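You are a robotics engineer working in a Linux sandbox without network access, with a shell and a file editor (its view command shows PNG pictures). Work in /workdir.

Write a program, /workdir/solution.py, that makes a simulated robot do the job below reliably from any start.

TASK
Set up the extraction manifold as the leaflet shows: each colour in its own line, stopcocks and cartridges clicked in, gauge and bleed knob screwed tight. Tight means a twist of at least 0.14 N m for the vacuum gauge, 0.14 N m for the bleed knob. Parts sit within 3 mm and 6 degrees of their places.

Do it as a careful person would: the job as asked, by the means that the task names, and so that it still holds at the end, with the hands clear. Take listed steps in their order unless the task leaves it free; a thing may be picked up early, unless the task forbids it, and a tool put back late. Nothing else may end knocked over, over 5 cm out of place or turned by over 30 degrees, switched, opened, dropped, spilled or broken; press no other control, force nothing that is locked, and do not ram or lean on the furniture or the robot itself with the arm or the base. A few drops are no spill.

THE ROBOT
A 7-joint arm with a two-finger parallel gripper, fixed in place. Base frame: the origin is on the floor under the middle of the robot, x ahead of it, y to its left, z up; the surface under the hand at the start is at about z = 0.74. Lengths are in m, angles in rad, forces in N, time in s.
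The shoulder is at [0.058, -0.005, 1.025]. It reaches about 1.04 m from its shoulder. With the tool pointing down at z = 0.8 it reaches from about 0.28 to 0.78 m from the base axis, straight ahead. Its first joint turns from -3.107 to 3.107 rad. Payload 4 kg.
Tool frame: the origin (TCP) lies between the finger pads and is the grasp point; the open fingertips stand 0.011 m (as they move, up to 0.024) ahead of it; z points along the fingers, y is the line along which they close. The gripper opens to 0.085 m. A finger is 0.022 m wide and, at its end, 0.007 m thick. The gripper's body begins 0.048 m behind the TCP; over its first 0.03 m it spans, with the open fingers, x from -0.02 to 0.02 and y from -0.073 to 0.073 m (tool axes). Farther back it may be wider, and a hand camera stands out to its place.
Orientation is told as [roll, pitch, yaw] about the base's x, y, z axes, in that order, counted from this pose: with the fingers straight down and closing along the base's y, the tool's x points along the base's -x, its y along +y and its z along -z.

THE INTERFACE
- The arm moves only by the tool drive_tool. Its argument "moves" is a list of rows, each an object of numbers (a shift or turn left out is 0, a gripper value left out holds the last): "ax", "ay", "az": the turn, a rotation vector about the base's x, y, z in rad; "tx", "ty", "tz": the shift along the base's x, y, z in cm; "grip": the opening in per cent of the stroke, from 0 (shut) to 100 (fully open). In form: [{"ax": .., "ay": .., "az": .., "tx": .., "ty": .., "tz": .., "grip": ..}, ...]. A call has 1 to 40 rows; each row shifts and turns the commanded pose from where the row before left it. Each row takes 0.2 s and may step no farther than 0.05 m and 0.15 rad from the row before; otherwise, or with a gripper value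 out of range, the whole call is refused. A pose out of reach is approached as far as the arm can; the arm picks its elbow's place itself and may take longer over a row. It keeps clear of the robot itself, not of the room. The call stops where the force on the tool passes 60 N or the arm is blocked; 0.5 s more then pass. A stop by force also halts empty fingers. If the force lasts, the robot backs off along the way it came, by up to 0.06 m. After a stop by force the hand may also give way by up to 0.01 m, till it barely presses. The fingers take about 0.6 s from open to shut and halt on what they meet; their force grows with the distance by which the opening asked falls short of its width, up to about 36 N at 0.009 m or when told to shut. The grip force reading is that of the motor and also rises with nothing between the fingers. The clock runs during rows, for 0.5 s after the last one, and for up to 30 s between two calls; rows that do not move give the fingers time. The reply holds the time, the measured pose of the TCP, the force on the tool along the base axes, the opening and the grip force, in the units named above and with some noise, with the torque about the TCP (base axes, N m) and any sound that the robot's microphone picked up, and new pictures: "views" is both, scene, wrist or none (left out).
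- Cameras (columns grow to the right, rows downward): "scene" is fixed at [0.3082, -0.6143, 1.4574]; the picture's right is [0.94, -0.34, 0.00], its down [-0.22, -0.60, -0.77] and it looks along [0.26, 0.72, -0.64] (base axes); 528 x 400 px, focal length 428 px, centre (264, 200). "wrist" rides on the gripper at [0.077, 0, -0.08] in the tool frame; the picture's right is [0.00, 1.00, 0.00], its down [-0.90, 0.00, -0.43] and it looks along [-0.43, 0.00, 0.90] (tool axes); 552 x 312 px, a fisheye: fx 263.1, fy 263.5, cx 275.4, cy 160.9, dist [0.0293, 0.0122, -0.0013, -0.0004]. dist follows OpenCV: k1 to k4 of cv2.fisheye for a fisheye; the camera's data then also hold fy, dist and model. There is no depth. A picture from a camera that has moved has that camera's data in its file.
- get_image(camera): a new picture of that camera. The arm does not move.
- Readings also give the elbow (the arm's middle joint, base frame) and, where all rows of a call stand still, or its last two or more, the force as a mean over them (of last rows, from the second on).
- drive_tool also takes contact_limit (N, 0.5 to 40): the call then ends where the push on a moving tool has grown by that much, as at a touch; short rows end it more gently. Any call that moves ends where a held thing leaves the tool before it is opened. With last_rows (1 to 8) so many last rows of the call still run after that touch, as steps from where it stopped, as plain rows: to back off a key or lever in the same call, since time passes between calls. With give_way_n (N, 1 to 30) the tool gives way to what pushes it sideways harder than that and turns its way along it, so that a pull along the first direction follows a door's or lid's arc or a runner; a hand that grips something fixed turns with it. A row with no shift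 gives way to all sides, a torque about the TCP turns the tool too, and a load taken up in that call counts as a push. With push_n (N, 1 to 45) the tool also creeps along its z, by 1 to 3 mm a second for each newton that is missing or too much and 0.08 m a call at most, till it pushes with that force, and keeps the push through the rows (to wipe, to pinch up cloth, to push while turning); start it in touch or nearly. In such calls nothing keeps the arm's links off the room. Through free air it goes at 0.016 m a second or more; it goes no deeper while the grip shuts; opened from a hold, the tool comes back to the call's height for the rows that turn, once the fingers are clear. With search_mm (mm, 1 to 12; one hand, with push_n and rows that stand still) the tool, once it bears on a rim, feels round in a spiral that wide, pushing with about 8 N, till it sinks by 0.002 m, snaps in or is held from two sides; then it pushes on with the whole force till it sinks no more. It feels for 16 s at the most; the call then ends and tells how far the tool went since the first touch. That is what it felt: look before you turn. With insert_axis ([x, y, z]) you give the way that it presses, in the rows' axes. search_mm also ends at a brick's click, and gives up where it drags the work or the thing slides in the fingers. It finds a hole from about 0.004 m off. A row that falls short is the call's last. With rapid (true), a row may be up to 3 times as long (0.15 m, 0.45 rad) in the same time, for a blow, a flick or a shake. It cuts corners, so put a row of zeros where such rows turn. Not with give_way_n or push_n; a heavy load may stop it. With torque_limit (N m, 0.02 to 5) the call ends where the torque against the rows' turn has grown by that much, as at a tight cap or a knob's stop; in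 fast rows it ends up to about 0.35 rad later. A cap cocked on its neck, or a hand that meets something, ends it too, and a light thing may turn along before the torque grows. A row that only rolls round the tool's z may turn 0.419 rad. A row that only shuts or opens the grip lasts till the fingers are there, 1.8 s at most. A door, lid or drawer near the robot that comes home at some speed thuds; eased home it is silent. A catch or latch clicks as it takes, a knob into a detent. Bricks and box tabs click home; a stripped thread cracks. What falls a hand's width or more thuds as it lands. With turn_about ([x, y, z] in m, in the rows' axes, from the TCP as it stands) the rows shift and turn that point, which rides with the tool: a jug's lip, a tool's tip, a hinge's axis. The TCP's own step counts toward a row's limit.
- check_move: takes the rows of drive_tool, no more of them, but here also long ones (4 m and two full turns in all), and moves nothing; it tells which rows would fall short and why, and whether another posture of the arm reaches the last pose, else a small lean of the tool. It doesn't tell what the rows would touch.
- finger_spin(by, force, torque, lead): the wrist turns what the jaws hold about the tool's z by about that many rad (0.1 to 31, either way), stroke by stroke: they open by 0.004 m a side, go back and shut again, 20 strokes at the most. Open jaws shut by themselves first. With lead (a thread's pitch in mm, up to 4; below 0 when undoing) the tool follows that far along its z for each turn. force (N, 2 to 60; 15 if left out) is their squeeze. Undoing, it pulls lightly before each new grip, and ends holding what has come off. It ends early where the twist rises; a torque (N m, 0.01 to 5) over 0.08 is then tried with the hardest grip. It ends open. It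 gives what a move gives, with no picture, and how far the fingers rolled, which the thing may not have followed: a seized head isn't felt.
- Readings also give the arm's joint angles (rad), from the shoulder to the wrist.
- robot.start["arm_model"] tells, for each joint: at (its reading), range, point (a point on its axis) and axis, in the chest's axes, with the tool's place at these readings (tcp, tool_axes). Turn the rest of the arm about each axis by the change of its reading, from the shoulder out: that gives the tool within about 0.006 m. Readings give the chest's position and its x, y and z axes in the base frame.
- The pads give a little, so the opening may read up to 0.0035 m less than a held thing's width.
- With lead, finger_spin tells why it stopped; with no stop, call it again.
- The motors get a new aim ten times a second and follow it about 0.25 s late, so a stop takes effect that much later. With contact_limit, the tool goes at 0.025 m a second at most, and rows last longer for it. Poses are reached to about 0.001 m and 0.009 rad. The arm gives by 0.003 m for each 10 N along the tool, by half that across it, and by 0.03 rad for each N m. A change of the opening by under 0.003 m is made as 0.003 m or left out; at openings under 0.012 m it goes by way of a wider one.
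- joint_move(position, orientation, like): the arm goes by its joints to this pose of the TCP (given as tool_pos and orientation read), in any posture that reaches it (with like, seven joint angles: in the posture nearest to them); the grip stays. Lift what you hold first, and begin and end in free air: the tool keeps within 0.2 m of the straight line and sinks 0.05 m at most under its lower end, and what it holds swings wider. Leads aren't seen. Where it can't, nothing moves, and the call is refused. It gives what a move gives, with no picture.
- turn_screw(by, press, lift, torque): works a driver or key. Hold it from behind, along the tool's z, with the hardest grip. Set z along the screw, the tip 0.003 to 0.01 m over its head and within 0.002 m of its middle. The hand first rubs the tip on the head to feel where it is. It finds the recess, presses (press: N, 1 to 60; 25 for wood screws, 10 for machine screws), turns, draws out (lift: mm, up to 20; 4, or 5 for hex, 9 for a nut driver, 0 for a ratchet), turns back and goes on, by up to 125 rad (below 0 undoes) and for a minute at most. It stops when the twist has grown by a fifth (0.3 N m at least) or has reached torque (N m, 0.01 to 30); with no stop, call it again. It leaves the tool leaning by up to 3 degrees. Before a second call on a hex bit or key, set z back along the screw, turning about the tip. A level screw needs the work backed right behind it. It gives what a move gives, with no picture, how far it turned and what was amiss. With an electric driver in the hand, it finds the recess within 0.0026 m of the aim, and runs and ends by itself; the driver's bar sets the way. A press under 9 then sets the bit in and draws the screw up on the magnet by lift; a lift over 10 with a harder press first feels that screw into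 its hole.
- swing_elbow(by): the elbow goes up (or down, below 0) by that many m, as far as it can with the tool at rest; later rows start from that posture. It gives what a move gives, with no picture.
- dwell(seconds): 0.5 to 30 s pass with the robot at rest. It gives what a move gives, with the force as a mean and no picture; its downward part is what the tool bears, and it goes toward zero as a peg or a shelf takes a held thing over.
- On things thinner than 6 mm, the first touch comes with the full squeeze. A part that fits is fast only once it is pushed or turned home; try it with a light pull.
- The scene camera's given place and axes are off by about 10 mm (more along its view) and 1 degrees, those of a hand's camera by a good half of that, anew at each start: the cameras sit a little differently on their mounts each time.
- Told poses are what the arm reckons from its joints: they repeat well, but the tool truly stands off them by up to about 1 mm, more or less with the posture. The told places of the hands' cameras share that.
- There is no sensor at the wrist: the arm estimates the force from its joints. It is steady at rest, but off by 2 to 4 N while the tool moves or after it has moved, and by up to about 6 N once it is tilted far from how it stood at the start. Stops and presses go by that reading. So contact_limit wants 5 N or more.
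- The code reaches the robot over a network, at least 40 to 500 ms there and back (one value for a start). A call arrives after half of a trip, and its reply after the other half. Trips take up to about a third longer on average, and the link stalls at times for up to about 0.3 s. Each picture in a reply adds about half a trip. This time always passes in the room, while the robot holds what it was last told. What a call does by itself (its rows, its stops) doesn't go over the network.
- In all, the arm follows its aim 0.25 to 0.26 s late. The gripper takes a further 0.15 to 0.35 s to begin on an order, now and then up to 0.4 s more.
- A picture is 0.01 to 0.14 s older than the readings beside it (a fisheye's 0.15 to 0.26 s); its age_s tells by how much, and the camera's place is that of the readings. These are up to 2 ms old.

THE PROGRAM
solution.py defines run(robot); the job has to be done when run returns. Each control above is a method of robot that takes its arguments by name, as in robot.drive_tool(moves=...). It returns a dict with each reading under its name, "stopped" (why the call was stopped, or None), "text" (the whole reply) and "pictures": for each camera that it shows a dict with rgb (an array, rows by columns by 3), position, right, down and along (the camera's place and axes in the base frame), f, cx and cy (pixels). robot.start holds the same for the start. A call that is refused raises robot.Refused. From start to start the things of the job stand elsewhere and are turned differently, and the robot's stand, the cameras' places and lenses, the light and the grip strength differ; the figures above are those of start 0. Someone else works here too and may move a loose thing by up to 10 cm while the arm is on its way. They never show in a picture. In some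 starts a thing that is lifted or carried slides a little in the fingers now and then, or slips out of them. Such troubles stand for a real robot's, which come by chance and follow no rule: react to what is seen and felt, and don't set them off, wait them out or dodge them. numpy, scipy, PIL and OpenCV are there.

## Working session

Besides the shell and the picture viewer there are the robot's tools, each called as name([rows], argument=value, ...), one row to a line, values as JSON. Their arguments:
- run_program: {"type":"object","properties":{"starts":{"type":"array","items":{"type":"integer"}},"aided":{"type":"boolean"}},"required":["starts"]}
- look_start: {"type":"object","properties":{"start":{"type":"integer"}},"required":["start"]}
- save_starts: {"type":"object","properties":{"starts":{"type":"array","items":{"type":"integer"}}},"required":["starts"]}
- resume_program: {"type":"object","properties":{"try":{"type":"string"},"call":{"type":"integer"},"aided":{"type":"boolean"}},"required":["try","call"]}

Start 0 reads:
clock: 0.0
tool_pos: [0.4379, 0.139, 1.0374]
orientation: [-0.005, -0.002, 0.007]
ft_force: [0.0, 0.0, 0.0]
torque: [0.0, 0.0, 0.0]
finger_gap: 0.0853
grip_force: 0.0
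joint angles: [-0.379, 0.424, -1.07, 1.585, 0.382, 1.361, 2.414]
elbow: [0.2131, -0.07, 1.411]
chest position: [-0.0, 0.0001, 1.0248]
chest axes: [[1.0, -0.0002, 0.0], [0.0002, 1.0, 0.0], [0.0, 0.0, 1.0]]
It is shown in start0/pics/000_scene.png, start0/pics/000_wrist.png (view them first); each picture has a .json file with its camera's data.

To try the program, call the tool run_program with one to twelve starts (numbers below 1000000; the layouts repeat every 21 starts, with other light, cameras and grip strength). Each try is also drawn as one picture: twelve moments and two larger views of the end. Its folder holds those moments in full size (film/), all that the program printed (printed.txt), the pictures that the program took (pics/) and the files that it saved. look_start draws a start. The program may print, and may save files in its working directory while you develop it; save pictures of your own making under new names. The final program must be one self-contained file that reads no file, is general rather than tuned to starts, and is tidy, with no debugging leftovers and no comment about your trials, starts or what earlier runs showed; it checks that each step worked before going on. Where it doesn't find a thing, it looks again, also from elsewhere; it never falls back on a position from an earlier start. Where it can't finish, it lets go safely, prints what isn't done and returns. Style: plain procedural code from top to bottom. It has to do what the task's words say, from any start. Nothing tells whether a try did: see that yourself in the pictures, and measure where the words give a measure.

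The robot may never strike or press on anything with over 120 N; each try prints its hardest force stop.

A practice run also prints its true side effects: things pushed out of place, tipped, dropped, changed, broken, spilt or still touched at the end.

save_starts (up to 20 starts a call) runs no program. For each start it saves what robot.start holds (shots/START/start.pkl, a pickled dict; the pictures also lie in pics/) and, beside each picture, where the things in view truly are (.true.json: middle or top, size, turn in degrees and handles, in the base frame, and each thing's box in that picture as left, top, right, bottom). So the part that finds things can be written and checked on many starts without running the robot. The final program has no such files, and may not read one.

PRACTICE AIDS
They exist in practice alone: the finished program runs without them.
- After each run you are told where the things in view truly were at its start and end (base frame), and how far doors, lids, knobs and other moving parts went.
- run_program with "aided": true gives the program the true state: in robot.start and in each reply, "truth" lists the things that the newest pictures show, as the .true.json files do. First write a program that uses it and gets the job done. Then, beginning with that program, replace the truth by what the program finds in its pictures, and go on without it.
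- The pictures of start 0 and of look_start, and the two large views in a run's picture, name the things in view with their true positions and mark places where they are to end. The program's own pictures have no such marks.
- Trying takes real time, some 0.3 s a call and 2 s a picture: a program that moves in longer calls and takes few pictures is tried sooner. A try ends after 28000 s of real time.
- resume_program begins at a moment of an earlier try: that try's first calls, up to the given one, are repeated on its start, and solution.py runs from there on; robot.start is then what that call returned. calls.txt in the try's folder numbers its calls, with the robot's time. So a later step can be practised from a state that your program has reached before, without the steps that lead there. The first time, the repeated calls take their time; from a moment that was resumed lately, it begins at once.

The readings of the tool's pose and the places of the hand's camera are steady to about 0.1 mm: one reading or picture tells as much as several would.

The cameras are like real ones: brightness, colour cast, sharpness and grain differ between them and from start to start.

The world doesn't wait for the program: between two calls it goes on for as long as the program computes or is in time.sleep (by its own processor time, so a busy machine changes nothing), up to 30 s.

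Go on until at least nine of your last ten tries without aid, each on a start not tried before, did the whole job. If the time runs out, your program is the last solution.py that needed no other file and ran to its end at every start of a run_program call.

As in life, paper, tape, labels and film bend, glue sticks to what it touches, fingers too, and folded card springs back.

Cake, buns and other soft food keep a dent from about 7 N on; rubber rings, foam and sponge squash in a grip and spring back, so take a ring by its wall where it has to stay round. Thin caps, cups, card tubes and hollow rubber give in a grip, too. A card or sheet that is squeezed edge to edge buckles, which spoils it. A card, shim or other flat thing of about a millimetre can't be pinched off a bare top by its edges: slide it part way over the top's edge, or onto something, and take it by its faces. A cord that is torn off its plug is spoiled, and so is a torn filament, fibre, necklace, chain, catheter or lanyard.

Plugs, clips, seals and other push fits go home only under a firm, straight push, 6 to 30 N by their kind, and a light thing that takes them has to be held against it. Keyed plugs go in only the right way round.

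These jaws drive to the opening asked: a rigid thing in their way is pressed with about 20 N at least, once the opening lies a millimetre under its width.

```bash
cd /workdir; ls -laR . | head -50; cat start0/pics/*.json; nproc; python3 -c "import cv2, scipy, numpy; print(cv2.__version__, scipy.__version__, numpy.__version__)"
```

```text
.:
total 16
drwxr-xr-x  4 agent agent 4096 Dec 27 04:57 .
drwxr-xr-x 22 root  root  4096 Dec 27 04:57 ..
drwxr-xr-x  2 agent agent 4096 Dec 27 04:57 pics
drwxr-xr-x  3 agent agent 4096 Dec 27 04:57 start0

./pics:
total 8
drwxr-xr-x 2 agent agent 4096 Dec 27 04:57 .
drwxr-xr-x 4 agent agent 4096 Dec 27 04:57 ..

./start0:
total 12
drwxr-xr-x 3 agent agent 4096 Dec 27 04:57 .
drwxr-xr-x 4 agent agent 4096 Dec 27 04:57 ..
drwxr-xr-x 2 agent agent 4096 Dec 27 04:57 pics

./start0/pics:
total 612
drwxr-xr-x 2 agent agent   4096 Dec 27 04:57 .
drwxr-xr-x 3 agent agent   4096 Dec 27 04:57 ..
-rw-r--r-- 1 agent agent    199 Jan  1  1970 000_scene.json
-rw-r--r-- 1 agent agent 357020 Jan  1  1970 000_scene.png
-rw-r--r-- 1 agent agent    273 Jan  1  1970 000_wrist.json
-rw-r--r-- 1 agent agent 249127 Jan  1  1970 000_wrist.png
{"position": [0.3082, -0.6143, 1.4574], "right": [0.9392, -0.3435, 0.0], "down": [-0.2186, -0.5978, -0.7712], "along": [0.2649, 0.7243, -0.6366], "f": 427.9, "cx": 264.0, "cy": 200.0, "age_s": 0.022}{"position": [0.3609, 0.1384, 1.117], "right": [-0.0073, 1.0, -0.0062], "down": [0.9019, 0.0092, 0.4319], "along": [0.4319, -0.0025, -0.9019], "f": 263.1, "cx": 275.4, "cy": 160.9, "fy": 263.5, "dist": [0.0293, 0.0122, -0.0013, -0.0004], "model": "fisheye", "age_s": 0.209}2
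4.12.0 1.16.1 2.3.5
```

View /workdir/start0/pics/000_scene.png

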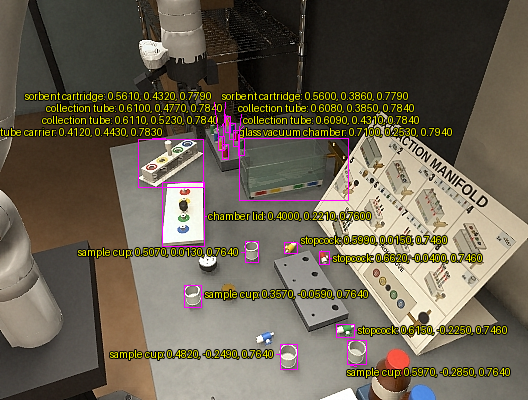

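View /workdir/start0/pics/000_wrist.png

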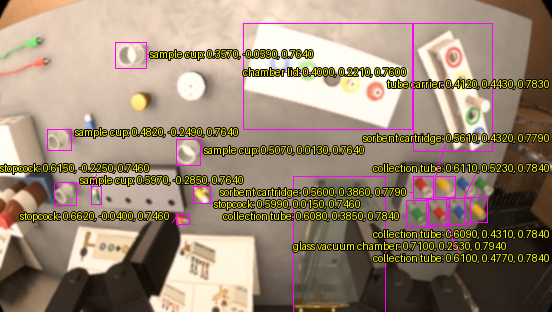

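save_starts(starts=[0,1,2,3,4,5,6,7,8,9,10,11,12,13,14,15,16,17,18,19])

```text
shots/0: start.pkl, pics/000_scene.true.json, pics/000_wrist.true.json
shots/1: start.pkl, pics/000_scene.true.json, pics/000_wrist.true.json
shots/2: start.pkl, pics/000_scene.true.json, pics/000_wrist.true.json
shots/3: start.pkl, pics/000_scene.true.json, pics/000_wrist.true.json
shots/4: start.pkl, pics/000_scene.true.json, pics/000_wrist.true.json
shots/5: start.pkl, pics/000_scene.true.json, pics/000_wrist.true.json
shots/6: start.pkl, pics/000_scene.true.json, pics/000_wrist.true.json
shots/7: start.pkl, pics/000_scene.true.json, pics/000_wrist.true.json
shots/8: start.pkl, pics/000_scene.true.json, pics/000_wrist.true.json
shots/9: start.pkl, pics/000_scene.true.json, pics/000_wrist.true.json
shots/10: start.pkl, pics/000_scene.true.json, pics/000_wrist.true.json
shots/11: start.pkl, pics/000_scene.true.json, pics/000_wrist.true.json
shots/12: start.pkl, pics/000_scene.true.json, pics/000_wrist.true.json
shots/13: start.pkl, pics/000_scene.true.json, pics/000_wrist.true.json
shots/14: start.pkl, pics/000_scene.true.json, pics/000_wrist.true.json
shots/15: start.pkl, pics/000_scene.true.json, pics/000_wrist.true.json
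shots/16: start.pkl, pics/000_scene.true.json, pics/000_wrist.true.json
shots/17: start.pkl, pics/000_scene.true.json, pics/000_wrist.true.json
shots/18: start.pkl, pics/000_scene.true.json, pics/000_wrist.true.json
shots/19: start.pkl, pics/000_scene.true.json, pics/000_wrist.true.json
```

look_start(start=1)

```text
clock: 0.0
tool_pos: [0.4553, -0.0637, 1.1233]
orientation: [0.0, 0.0, -0.001]
ft_force: [0.0, 0.0, 0.0]
torque: [0.0, 0.0, 0.0]
finger_gap: 0.0853
grip_force: 0.0
joint angles: [0.129, 0.206, 0.38, 1.388, -0.077, 1.562, -2.899]
elbow: [0.1492, 0.0061, 1.436]
chest position: [-0.0002, 0.0002, 1.0247]
chest axes: [[1.0, -0.0002, 0.0], [0.0002, 1.0, 0.0], [0.0, 0.0, 1.0]]
pictures: runs/002_start1/pics/000_scene.png, runs/002_start1/pics/000_wrist.png
```

```bash
cd /workdir; ls -R shots/0 runs; cat shots/0/pics/000_scene.true.json; echo; cat shots/0/pics/000_wrist.true.json; echo; python3 -c "
import pickle
d=pickle.load(open('shots/0/start.pkl','rb'))
for k,v in d.items():
    if k=='pictures':
        for c,p in v.items(): print(c,{a:(b if a!='rgb' else b.shape) for a,b in p.items()})
    else: print(k,v)
"
```

```text
runs:
002_start1

runs/002_start1:
pics

runs/002_start1/pics:
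000_scene.json
000_scene.png
000_wrist.json
000_wrist.png

shots/0:
pics
start.pkl

shots/0/pics:
000_scene.json
000_scene.png
000_scene.true.json
000_wrist.json
000_wrist.png
000_wrist.true.json
{"time_s": 0.0, "things": [{"name": "glass vacuum chamber", "centre": [0.71, 0.253, 0.794], "size": [0.279, 0.118, 0.108], "yaw": -5.0, "tilt": 0, "foot_top_z": [0.74, 0.848], "box": [239, 138, 348, 200]}, {"name": "tube carrier", "centre": [0.412, 0.443, 0.783], "size": [0.197, 0.069, 0.086], "yaw": 34.0, "tilt": 0, "foot_top_z": [0.74, 0.826], "box": [138, 139, 203, 187]}, {"name": "chamber lid", "centre": [0.4, 0.221, 0.76], "size": [0.224, 0.096, 0.041], "yaw": -104.0, "tilt": 0, "foot_top_z": [0.74, 0.781], "box": [162, 182, 204, 246]}, {"name": "collection tube", "centre": [0.609, 0.431, 0.784], "size": [0.016, 0.016, 0.08], "yaw": -91.0, "tilt": 0, "foot_top_z": [0.744, 0.824], "box": [233, 130, 239, 146]}, {"name": "sample cup", "centre": [0.482, -0.249, 0.764], "size": [0.029, 0.029, 0.048], "yaw": -78.0, "tilt": 0, "foot_top_z": [0.74, 0.788], "box": [280, 344, 297, 369]}, {"name": "collection tube", "centre": [0.611, 0.523, 0.784], "size": [0.016, 0.016, 0.08], "yaw": -91.0, "tilt": 0, "foot_top_z": [0.744, 0.824], "box": [225, 116, 230, 132]}, {"name": "sample cup", "centre": [0.357, -0.059, 0.764], "size": [0.029, 0.029, 0.048], "yaw": -176.0, "tilt": 0, "foot_top_z": [0.74, 0.788], "box": [184, 285, 201, 307]}, {"name": "collection tube", "centre": [0.608, 0.385, 0.784], "size": [0.016, 0.016, 0.08], "yaw": -91.0, "tilt": 0, "foot_top_z": [0.744, 0.824], "box": [238, 138, 244, 155]}, {"name": "sample cup", "centre": [0.507, 0.013, 0.764], "size": [0.029, 0.029, 0.048], "yaw": 62.0, "tilt": 0, "foot_top_z": [0.74, 0.788], "box": [245, 241, 258, 262]}, {"name": "collection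 tube", "centre": [0.61, 0.477, 0.784], "size": [0.016, 0.016, 0.08], "yaw": -91.0, "tilt": 0, "foot_top_z": [0.744, 0.824], "box": [229, 123, 235, 139]}, {"name": "sample cup", "centre": [0.597, -0.285, 0.764], "size": [0.029, 0.029, 0.048], "yaw": 108.0, "tilt": 0, "foot_top_z": [0.74, 0.788], "box": [347, 340, 366, 364]}, {"name": "stopcock", "centre": [0.662, -0.04, 0.746], "size": [0.014, 0.021, 0.035], "yaw": -13.0, "tilt": 90, "foot_top_z": [0.736, 0.756], "box": [319, 251, 329, 264]}, {"name": "sorbent cartridge", "centre": [0.56, 0.386, 0.779], "size": [0.016, 0.016, 0.07], "yaw": -91.0, "tilt": 0, "foot_top_z": [0.744, 0.814], "box": [222, 144, 228, 159]}, {"name": "stopcock", "centre": [0.599, 0.015, 0.746], "size": [0.014, 0.021, 0.035], "yaw": 122.0, "tilt": 90, "foot_top_z": [0.736, 0.756], "box": [284, 242, 297, 253]}, {"name": "sorbent cartridge", "centre": [0.561, 0.432, 0.779], "size": [0.016, 0.016, 0.07], "yaw": -91.0, "tilt": 0, "foot_top_z": [0.744, 0.814], "box": [218, 136, 224, 150]}, {"name": "stopcock", "centre": [0.615, -0.225, 0.746], "size": [0.014, 0.021, 0.035], "yaw": -94.0, "tilt": 90, "foot_top_z": [0.736, 0.756], "box": [336, 324, 354, 337]}]}
{"time_s": 0.0, "things": [{"name": "glass vacuum chamber", "centre": [0.71, 0.253, 0.794], "size": [0.279, 0.118, 0.108], "yaw": -5.0, "tilt": 0, "foot_top_z": [0.74, 0.848], "box": [293, 176, 385, 315]}, {"name": "tube carrier", "centre": [0.412, 0.443, 0.783], "size": [0.197, 0.069, 0.086], "yaw": 34.0, "tilt": 0, "foot_top_z": [0.74, 0.826], "box": [413, 23, 492, 151]}, {"name": "chamber lid", "centre": [0.4, 0.221, 0.76], "size": [0.224, 0.096, 0.041], "yaw": -104.0, "tilt": 0, "foot_top_z": [0.74, 0.781], "box": [243, 23, 412, 129]}, {"name": "collection tube", "centre": [0.609, 0.431, 0.784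], "size": [0.016, 0.016, 0.08], "yaw": -91.0, "tilt": 0, "foot_top_z": [0.744, 0.824], "box": [426, 199, 449, 225]}, {"name": "sample cup", "centre": [0.482, -0.249, 0.764], "size": [0.029, 0.029, 0.048], "yaw": -78.0, "tilt": 0, "foot_top_z": [0.74, 0.788], "box": [47, 129, 71, 150]}, {"name": "collection tube", "centre": [0.611, 0.523, 0.784], "size": [0.016, 0.016, 0.08], "yaw": -91.0, "tilt": 0, "foot_top_z": [0.744, 0.824], "box": [464, 197, 487, 222]}, {"name": "sample cup", "centre": [0.357, -0.059, 0.764], "size": [0.029, 0.029, 0.048], "yaw": -176.0, "tilt": 0, "foot_top_z": [0.74, 0.788], "box": [115, 42, 146, 68]}, {"name": "collection tube", "centre": [0.608, 0.385, 0.784], "size": [0.016, 0.016, 0.08], "yaw": -91.0, "tilt": 0, "foot_top_z": [0.744, 0.824], "box": [406, 200, 428, 227]}, {"name": "sample cup", "centre": [0.507, 0.013, 0.764], "size": [0.029, 0.029, 0.048], "yaw": 62.0, "tilt": 0, "foot_top_z": [0.74, 0.788], "box": [176, 139, 200, 165]}, {"name": "collection tube", "centre": [0.61, 0.477, 0.784], "size": [0.016, 0.016, 0.08], "yaw": -91.0, "tilt": 0, "foot_top_z": [0.744, 0.824], "box": [446, 198, 470, 224]}, {"name": "sample cup", "centre": [0.597, -0.285, 0.764], "size": [0.029, 0.029, 0.048], "yaw": 108.0, "tilt": 0, "foot_top_z": [0.74, 0.788], "box": [54, 182, 76, 205]}, {"name": "stopcock", "centre": [0.662, -0.04, 0.746], "size": [0.014, 0.021, 0.035], "yaw": -13.0, "tilt": 90, "foot_top_z": [0.736, 0.756], "box": [176, 214, 189, 224]}, {"name": "sorbent cartridge", "centre": [0.56, 0.386, 0.779], "size": [0.016, 0.016, 0.07], "yaw": -91.0, "tilt": 0, "foot_top_z": [0.744, 0.814], "box": [413, 176, 433, 198]}, {"name": "stopcock", "centre": [0.599, 0.015, 0.746], "size": [0.014, 0.021, 0.035], "yaw": 122.0, "tilt": 90, "foot_top_z": [0.736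, 0.756], "box": [193, 186, 210, 203]}, {"name": "sorbent cartridge", "centre": [0.561, 0.432, 0.779], "size": [0.016, 0.016, 0.07], "yaw": -91.0, "tilt": 0, "foot_top_z": [0.744, 0.814], "box": [435, 176, 455, 197]}, {"name": "stopcock", "centre": [0.615, -0.225, 0.746], "size": [0.014, 0.021, 0.035], "yaw": -94.0, "tilt": 90, "foot_top_z": [0.736, 0.756], "box": [91, 186, 101, 204]}]}
stopped None
text clock: 0.0
tool_pos: [0.4379, 0.139, 1.0374]
orientation: [-0.005, -0.002, 0.007]
ft_force: [0.0, 0.0, 0.0]
torque: [0.0, 0.0, 0.0]
finger_gap: 0.0853
grip_force: 0.0
joint angles: [-0.379, 0.424, -1.07, 1.585, 0.382, 1.361, 2.414]
elbow: [0.2131, -0.07, 1.411]
chest position: [-0.0, 0.0001, 1.0248]
chest axes: [[1.0, -0.0002, 0.0], [0.0002, 1.0, 0.0], [0.0, 0.0, 1.0]]
clock 0.0
tool_pos [0.4379, 0.139, 1.0374]
orientation [-0.005, -0.002, 0.007]
ft_force [0.0, 0.0, 0.0]
torque [0.0, 0.0, 0.0]
finger_gap 0.0853
grip_force 0.0
joint angles [-0.379, 0.424, -1.07, 1.585, 0.382, 1.361, 2.414]
elbow [0.2131, -0.07, 1.411]
chest position [-0.0, 0.0001, 1.0248]
chest axes [[1.0, -0.0002, 0.0], [0.0002, 1.0, 0.0], [0.0, 0.0, 1.0]]
scene {'position': array([ 0.3082, -0.6143,  1.4574]), 'right': array([ 0.9392, -0.3435,  0.    ]), 'down': array([-0.2186, -0.5978, -0.7712]), 'along': array([ 0.2649,  0.7243, -0.6366]), 'f': 427.9, 'cx': 264.0, 'cy': 200.0, 'age_s': 0.022, 'rgb': (400, 528, 3)}
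wrist {'position': array([0.3609, 0.1384, 1.117 ]), 'right': array([-0.0073,  1.    , -0.0062]), 'down': array([0.9019, 0.0092, 0.4319]), 'along': array([ 0.4319, -0.0025, -0.9019]), 'f': 263.1, 'cx': 275.4, 'cy': 160.9, 'fy': 263.5, 'dist': array([ 0.0293,  0.0122, -0.0013, -0.0004]), 'model': 'fisheye', 'age_s': 0.209, 'rgb': (312, 552, 3)}
arm_model {'at': [-0.37943, 0.42446, -1.07006, 1.58424, 0.38293, 1.36171, 2.41327], 'range': [[-3.05433, 3.05433], [-2.19911, 2.19911], [-3.05433, 3.05433], [0.03491, 2.53073], [-3.05433, 3.05433], [-2.04204, 2.04204], [-3.05433, 3.05433]], 'point': [[0.06, 0.0, -0.1284], [0.058, -0.005, 0.0], [0.1361, -0.043, 0.1917], [0.213, -0.0704, 0.3857], [0.3607, 0.0709, 0.3443], [0.4375, 0.1403, 0.3221], [0.4376, 0.1396, 0.1546]], 'axis': [[0.0, 0.0, 1.0], [0.3704, 0.9289, 0.0], [-0.3825, 0.1525, -0.9113], [-0.5647, 0.742, 0.3612], [-0.7261, -0.6548, 0.2099], [-0.6704, 0.742, -0.0045], [-0.0012, 0.005, 1.0]], 'slides': [False, False, False, False, False, False, False], 'tcp': [0.4378, 0.1389, 0.0126], 'tool_axes': [[-1.0, -0.0065, -0.0012], [-0.0065, 1.0, -0.005], [0.0012, -0.005, -1.0]]}
```

View /workdir/runs/002_start1/pics/000_scene.png

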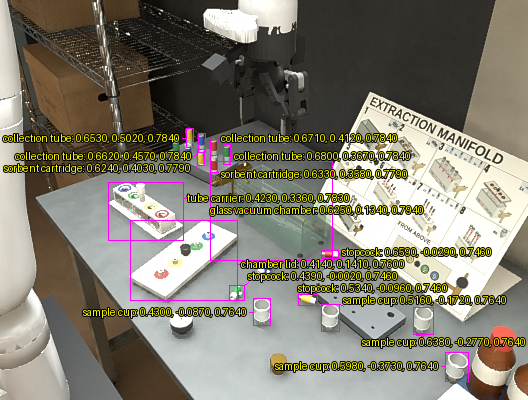

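View /workdir/runs/002_start1/pics/000_wrist.png

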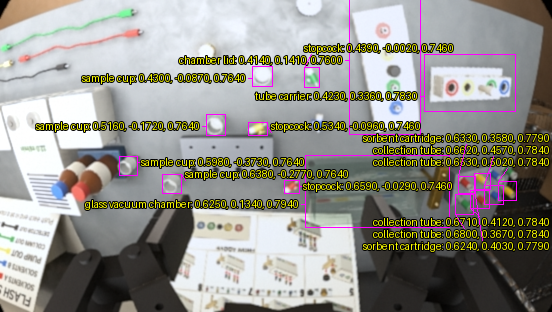

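```bash
cd /workdir; mkdir -p v; python3 -c "
import pickle,cv2,numpy as np
for s in range(20):
    d=pickle.load(open(f'shots/{s}/start.pkl','rb'))
    for c in ['scene','wrist']:
        im=d['pictures'][c]['rgb']
        cv2.imwrite(f'v/s{s}_{c}.png',cv2.resize(im[:,:,::-1],None,fx=3,fy=3,interpolation=cv2.INTER_CUBIC))
    print(s,d['tool_pos'],d['orientation'],d['pictures']['scene']['position'],d['pictures']['scene']['f'],d['pictures']['wrist']['f'],d['pictures']['wrist']['cx'],d['pictures']['wrist']['cy'],d['chest position'])
"
```

```text
0 [0.4379, 0.139, 1.0374] [-0.005, -0.002, 0.007] [ 0.3082 -0.6143  1.4574] 427.9 263.1 275.4 160.9 [-0.0, 0.0001, 1.0248]
1 [0.4553, -0.0637, 1.1233] [0.0, 0.0, -0.001] [ 0.0075 -0.5905  1.4537] 522.4 263.1 275.4 160.9 [-0.0002, 0.0002, 1.0247]
2 [0.3521, -0.2962, 1.1022] [-0.002, 0.002, -0.002] [-0.0632  0.6429  1.9459] 549.5 263.1 275.4 160.9 [-0.0001, 0.0, 1.0248]
3 [0.3958, 0.233, 1.1189] [0.0, 0.002, 0.0] [ 0.1532 -0.4887  1.5922] 381.4 263.1 275.4 160.9 [-0.0001, -0.0002, 1.0248]
4 [0.4277, 0.1982, 1.0359] [0.0, 0.0, 0.0] [ 0.1133 -0.9522  1.5534] 549.5 263.1 275.4 160.9 [0.0, -0.0001, 1.0246]
5 [0.4583, -0.1883, 1.0432] [0.0, -0.001, 0.0] [-0.1578 -0.8531  1.6003] 549.5 263.1 275.4 160.9 [0.0001, -0.0, 1.0247]
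6 [0.4033, -0.2209, 1.1277] [0.0, 0.0, 0.0] [0.2448 0.6641 1.6049] 384.0 263.1 275.4 160.9 [-0.0001, -0.0001, 1.0248]
7 [0.4914, -0.2302, 1.0334] [-0.002, 0.003, -0.002] [-0.073   0.593   1.6711] 528.3 263.1 275.4 160.9 [-0.0001, -0.0001, 1.0249]
8 [0.474, -0.2662, 1.0308] [-0.002, 0.0, -0.001] [0.0958 0.4596 1.6632] 404.2 263.1 275.4 160.9 [0.0001, -0.0001, 1.0247]
9 [0.4856, 0.2437, 1.0246] [0.0, 0.0, 0.0] [ 0.0044 -0.5476  1.4216] 485.9 263.1 275.4 160.9 [-0.0, 0.0001, 1.0249]
10 [0.4703, 0.2714, 1.0339] [0.0, 0.002, 0.0] [ 0.0172 -1.1526  1.9543] 549.5 263.1 275.4 160.9 [-0.0001, 0.0001, 1.0248]
11 [0.4413, 0.13, 1.1254] [0.0, -0.002, 0.0] [ 0.1738 -0.7414  1.4887] 514.3 263.1 275.4 160.9 [0.0001, 0.0001, 1.0249]
12 [0.3846, 0.2341, 1.1156] [0.0, 0.0, 0.002] [ 0.1518 -0.9453  1.6678] 549.5 263.1 275.4 160.9 [0.0, 0.0, 1.0247]
13 [0.4557, -0.0611, 1.0482] [0.0, -0.002, -0.002] [0.0206 0.6171 1.5717] 439.6 263.1 275.4 160.9 [-0.0002, 0.0002, 1.0249]
14 [0.4768, 0.2605, 1.0779] [0.0, -0.002, 0.0] [ 0.0372 -0.67    1.9286] 549.5 263.1 275.4 160.9 [0.0001, -0.0001, 1.0249]
15 [0.4755, -0.2637, 1.0678] [0.0, -0.002, 0.0] [0.2207 0.2362 1.7904] 544.0 263.1 275.4 160.9 [0.0002, -0.0, 1.0247]
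16 [0.2967, -0.2316, 1.1226] [0.0, 0.0, 0.0] [-0.1938  0.6915  1.8667] 549.5 263.1 275.4 160.9 [-0.0001, 0.0001, 1.0248]
17 [0.3079, -0.3413, 1.0463] [0.0, -0.002, 0.0] [-0.0044 -0.9193  1.8111] 549.5 263.1 275.4 160.9 [0.0001, 0.0, 1.0249]
18 [0.3739, -0.2196, 1.1291] [0.0, 0.0, 0.0] [0.118  0.3605 1.6593] 430.0 263.1 275.4 160.9 [0.0001, 0.0, 1.0246]
19 [0.4553, 0.0638, 1.0582] [0.0, 0.0, -0.003] [ 0.2498 -0.723   1.4661] 445.0 263.1 275.4 160.9 [-0.0001, 0.0001, 1.0246]
```

View /workdir/v/s0_scene.png

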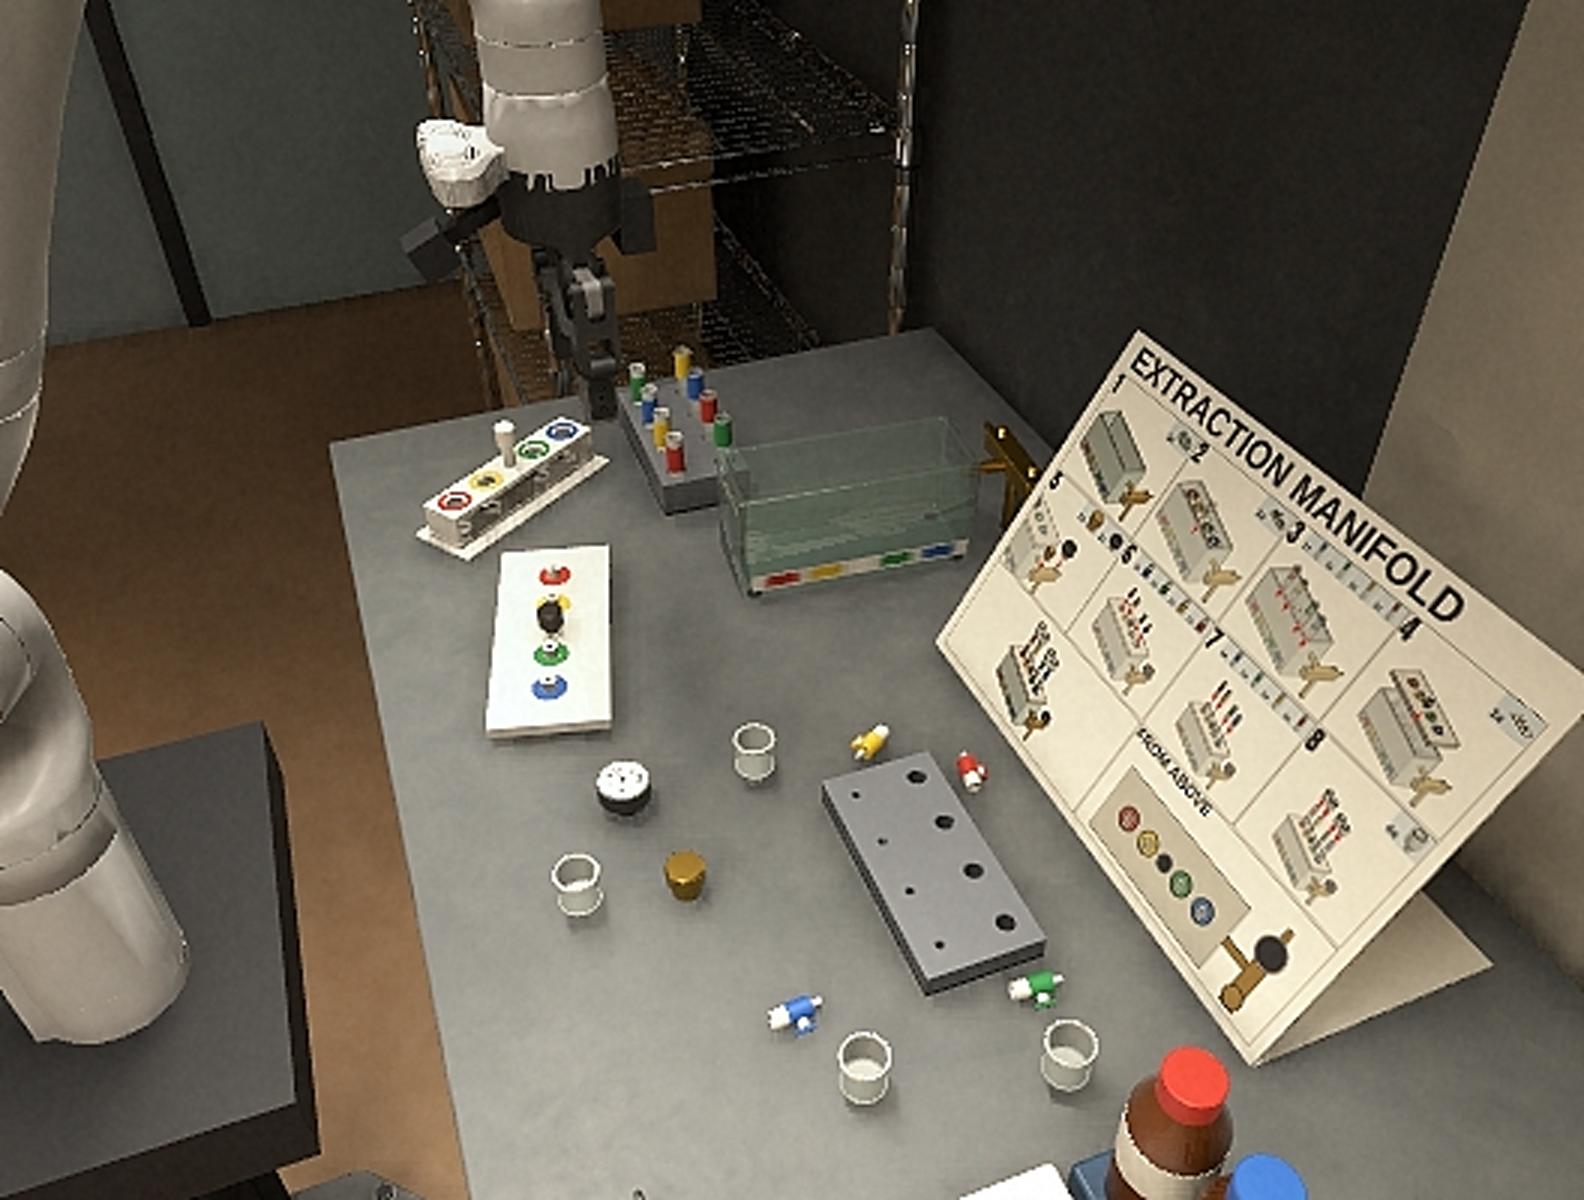

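View /workdir/v/s1_scene.png

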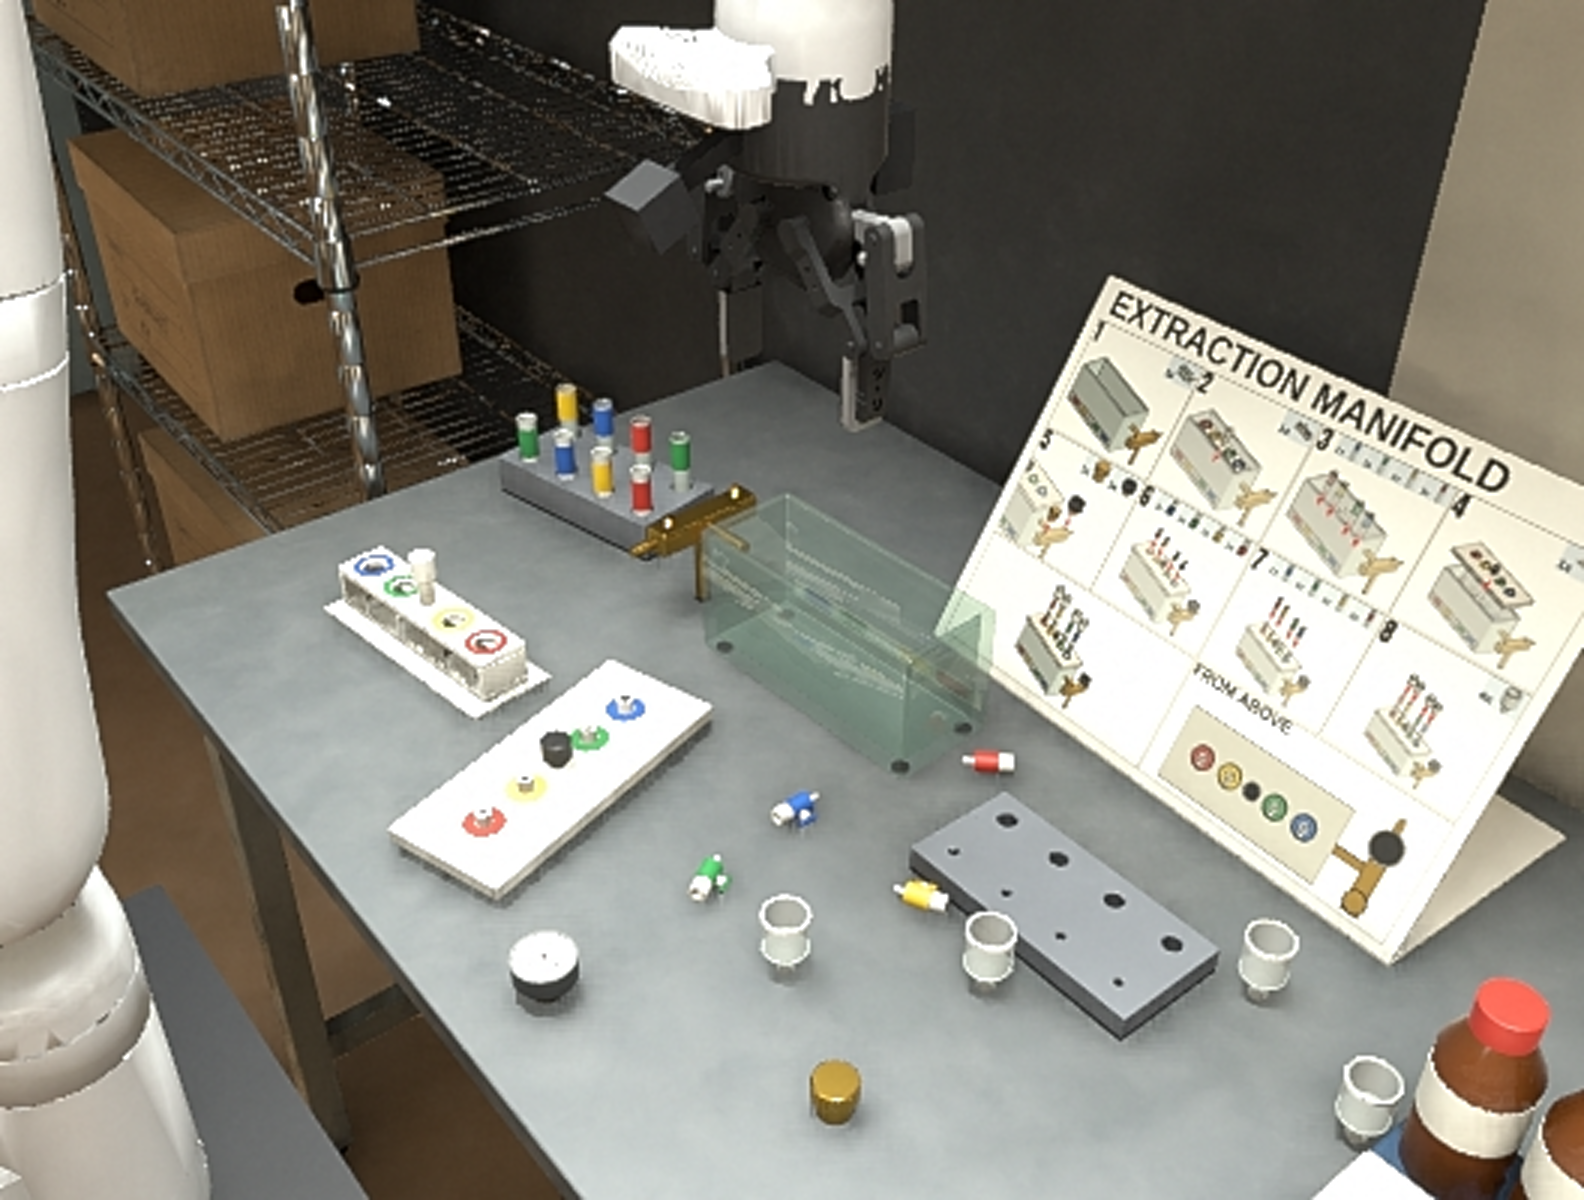

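```bash
cd /workdir; python3 -c "
import pickle,cv2,numpy as np
ims=[]
for s in range(20):
    d=pickle.load(open(f'shots/{s}/start.pkl','rb'))
    im=d['pictures']['scene']['rgb'][:,:,::-1].copy()
    cv2.putText(im,str(s),(5,25),0,0.9,(0,255,255),2)
    ims.append(im)
for k in range(2):
    sub=ims[2+k*9:2+k*9+9]
    cv2.imwrite(f'v/m{k}.png',np.vstack([np.hstack(sub[i*3:i*3+3]) for i in range(3)]))
"
```

```text
(no output)
```

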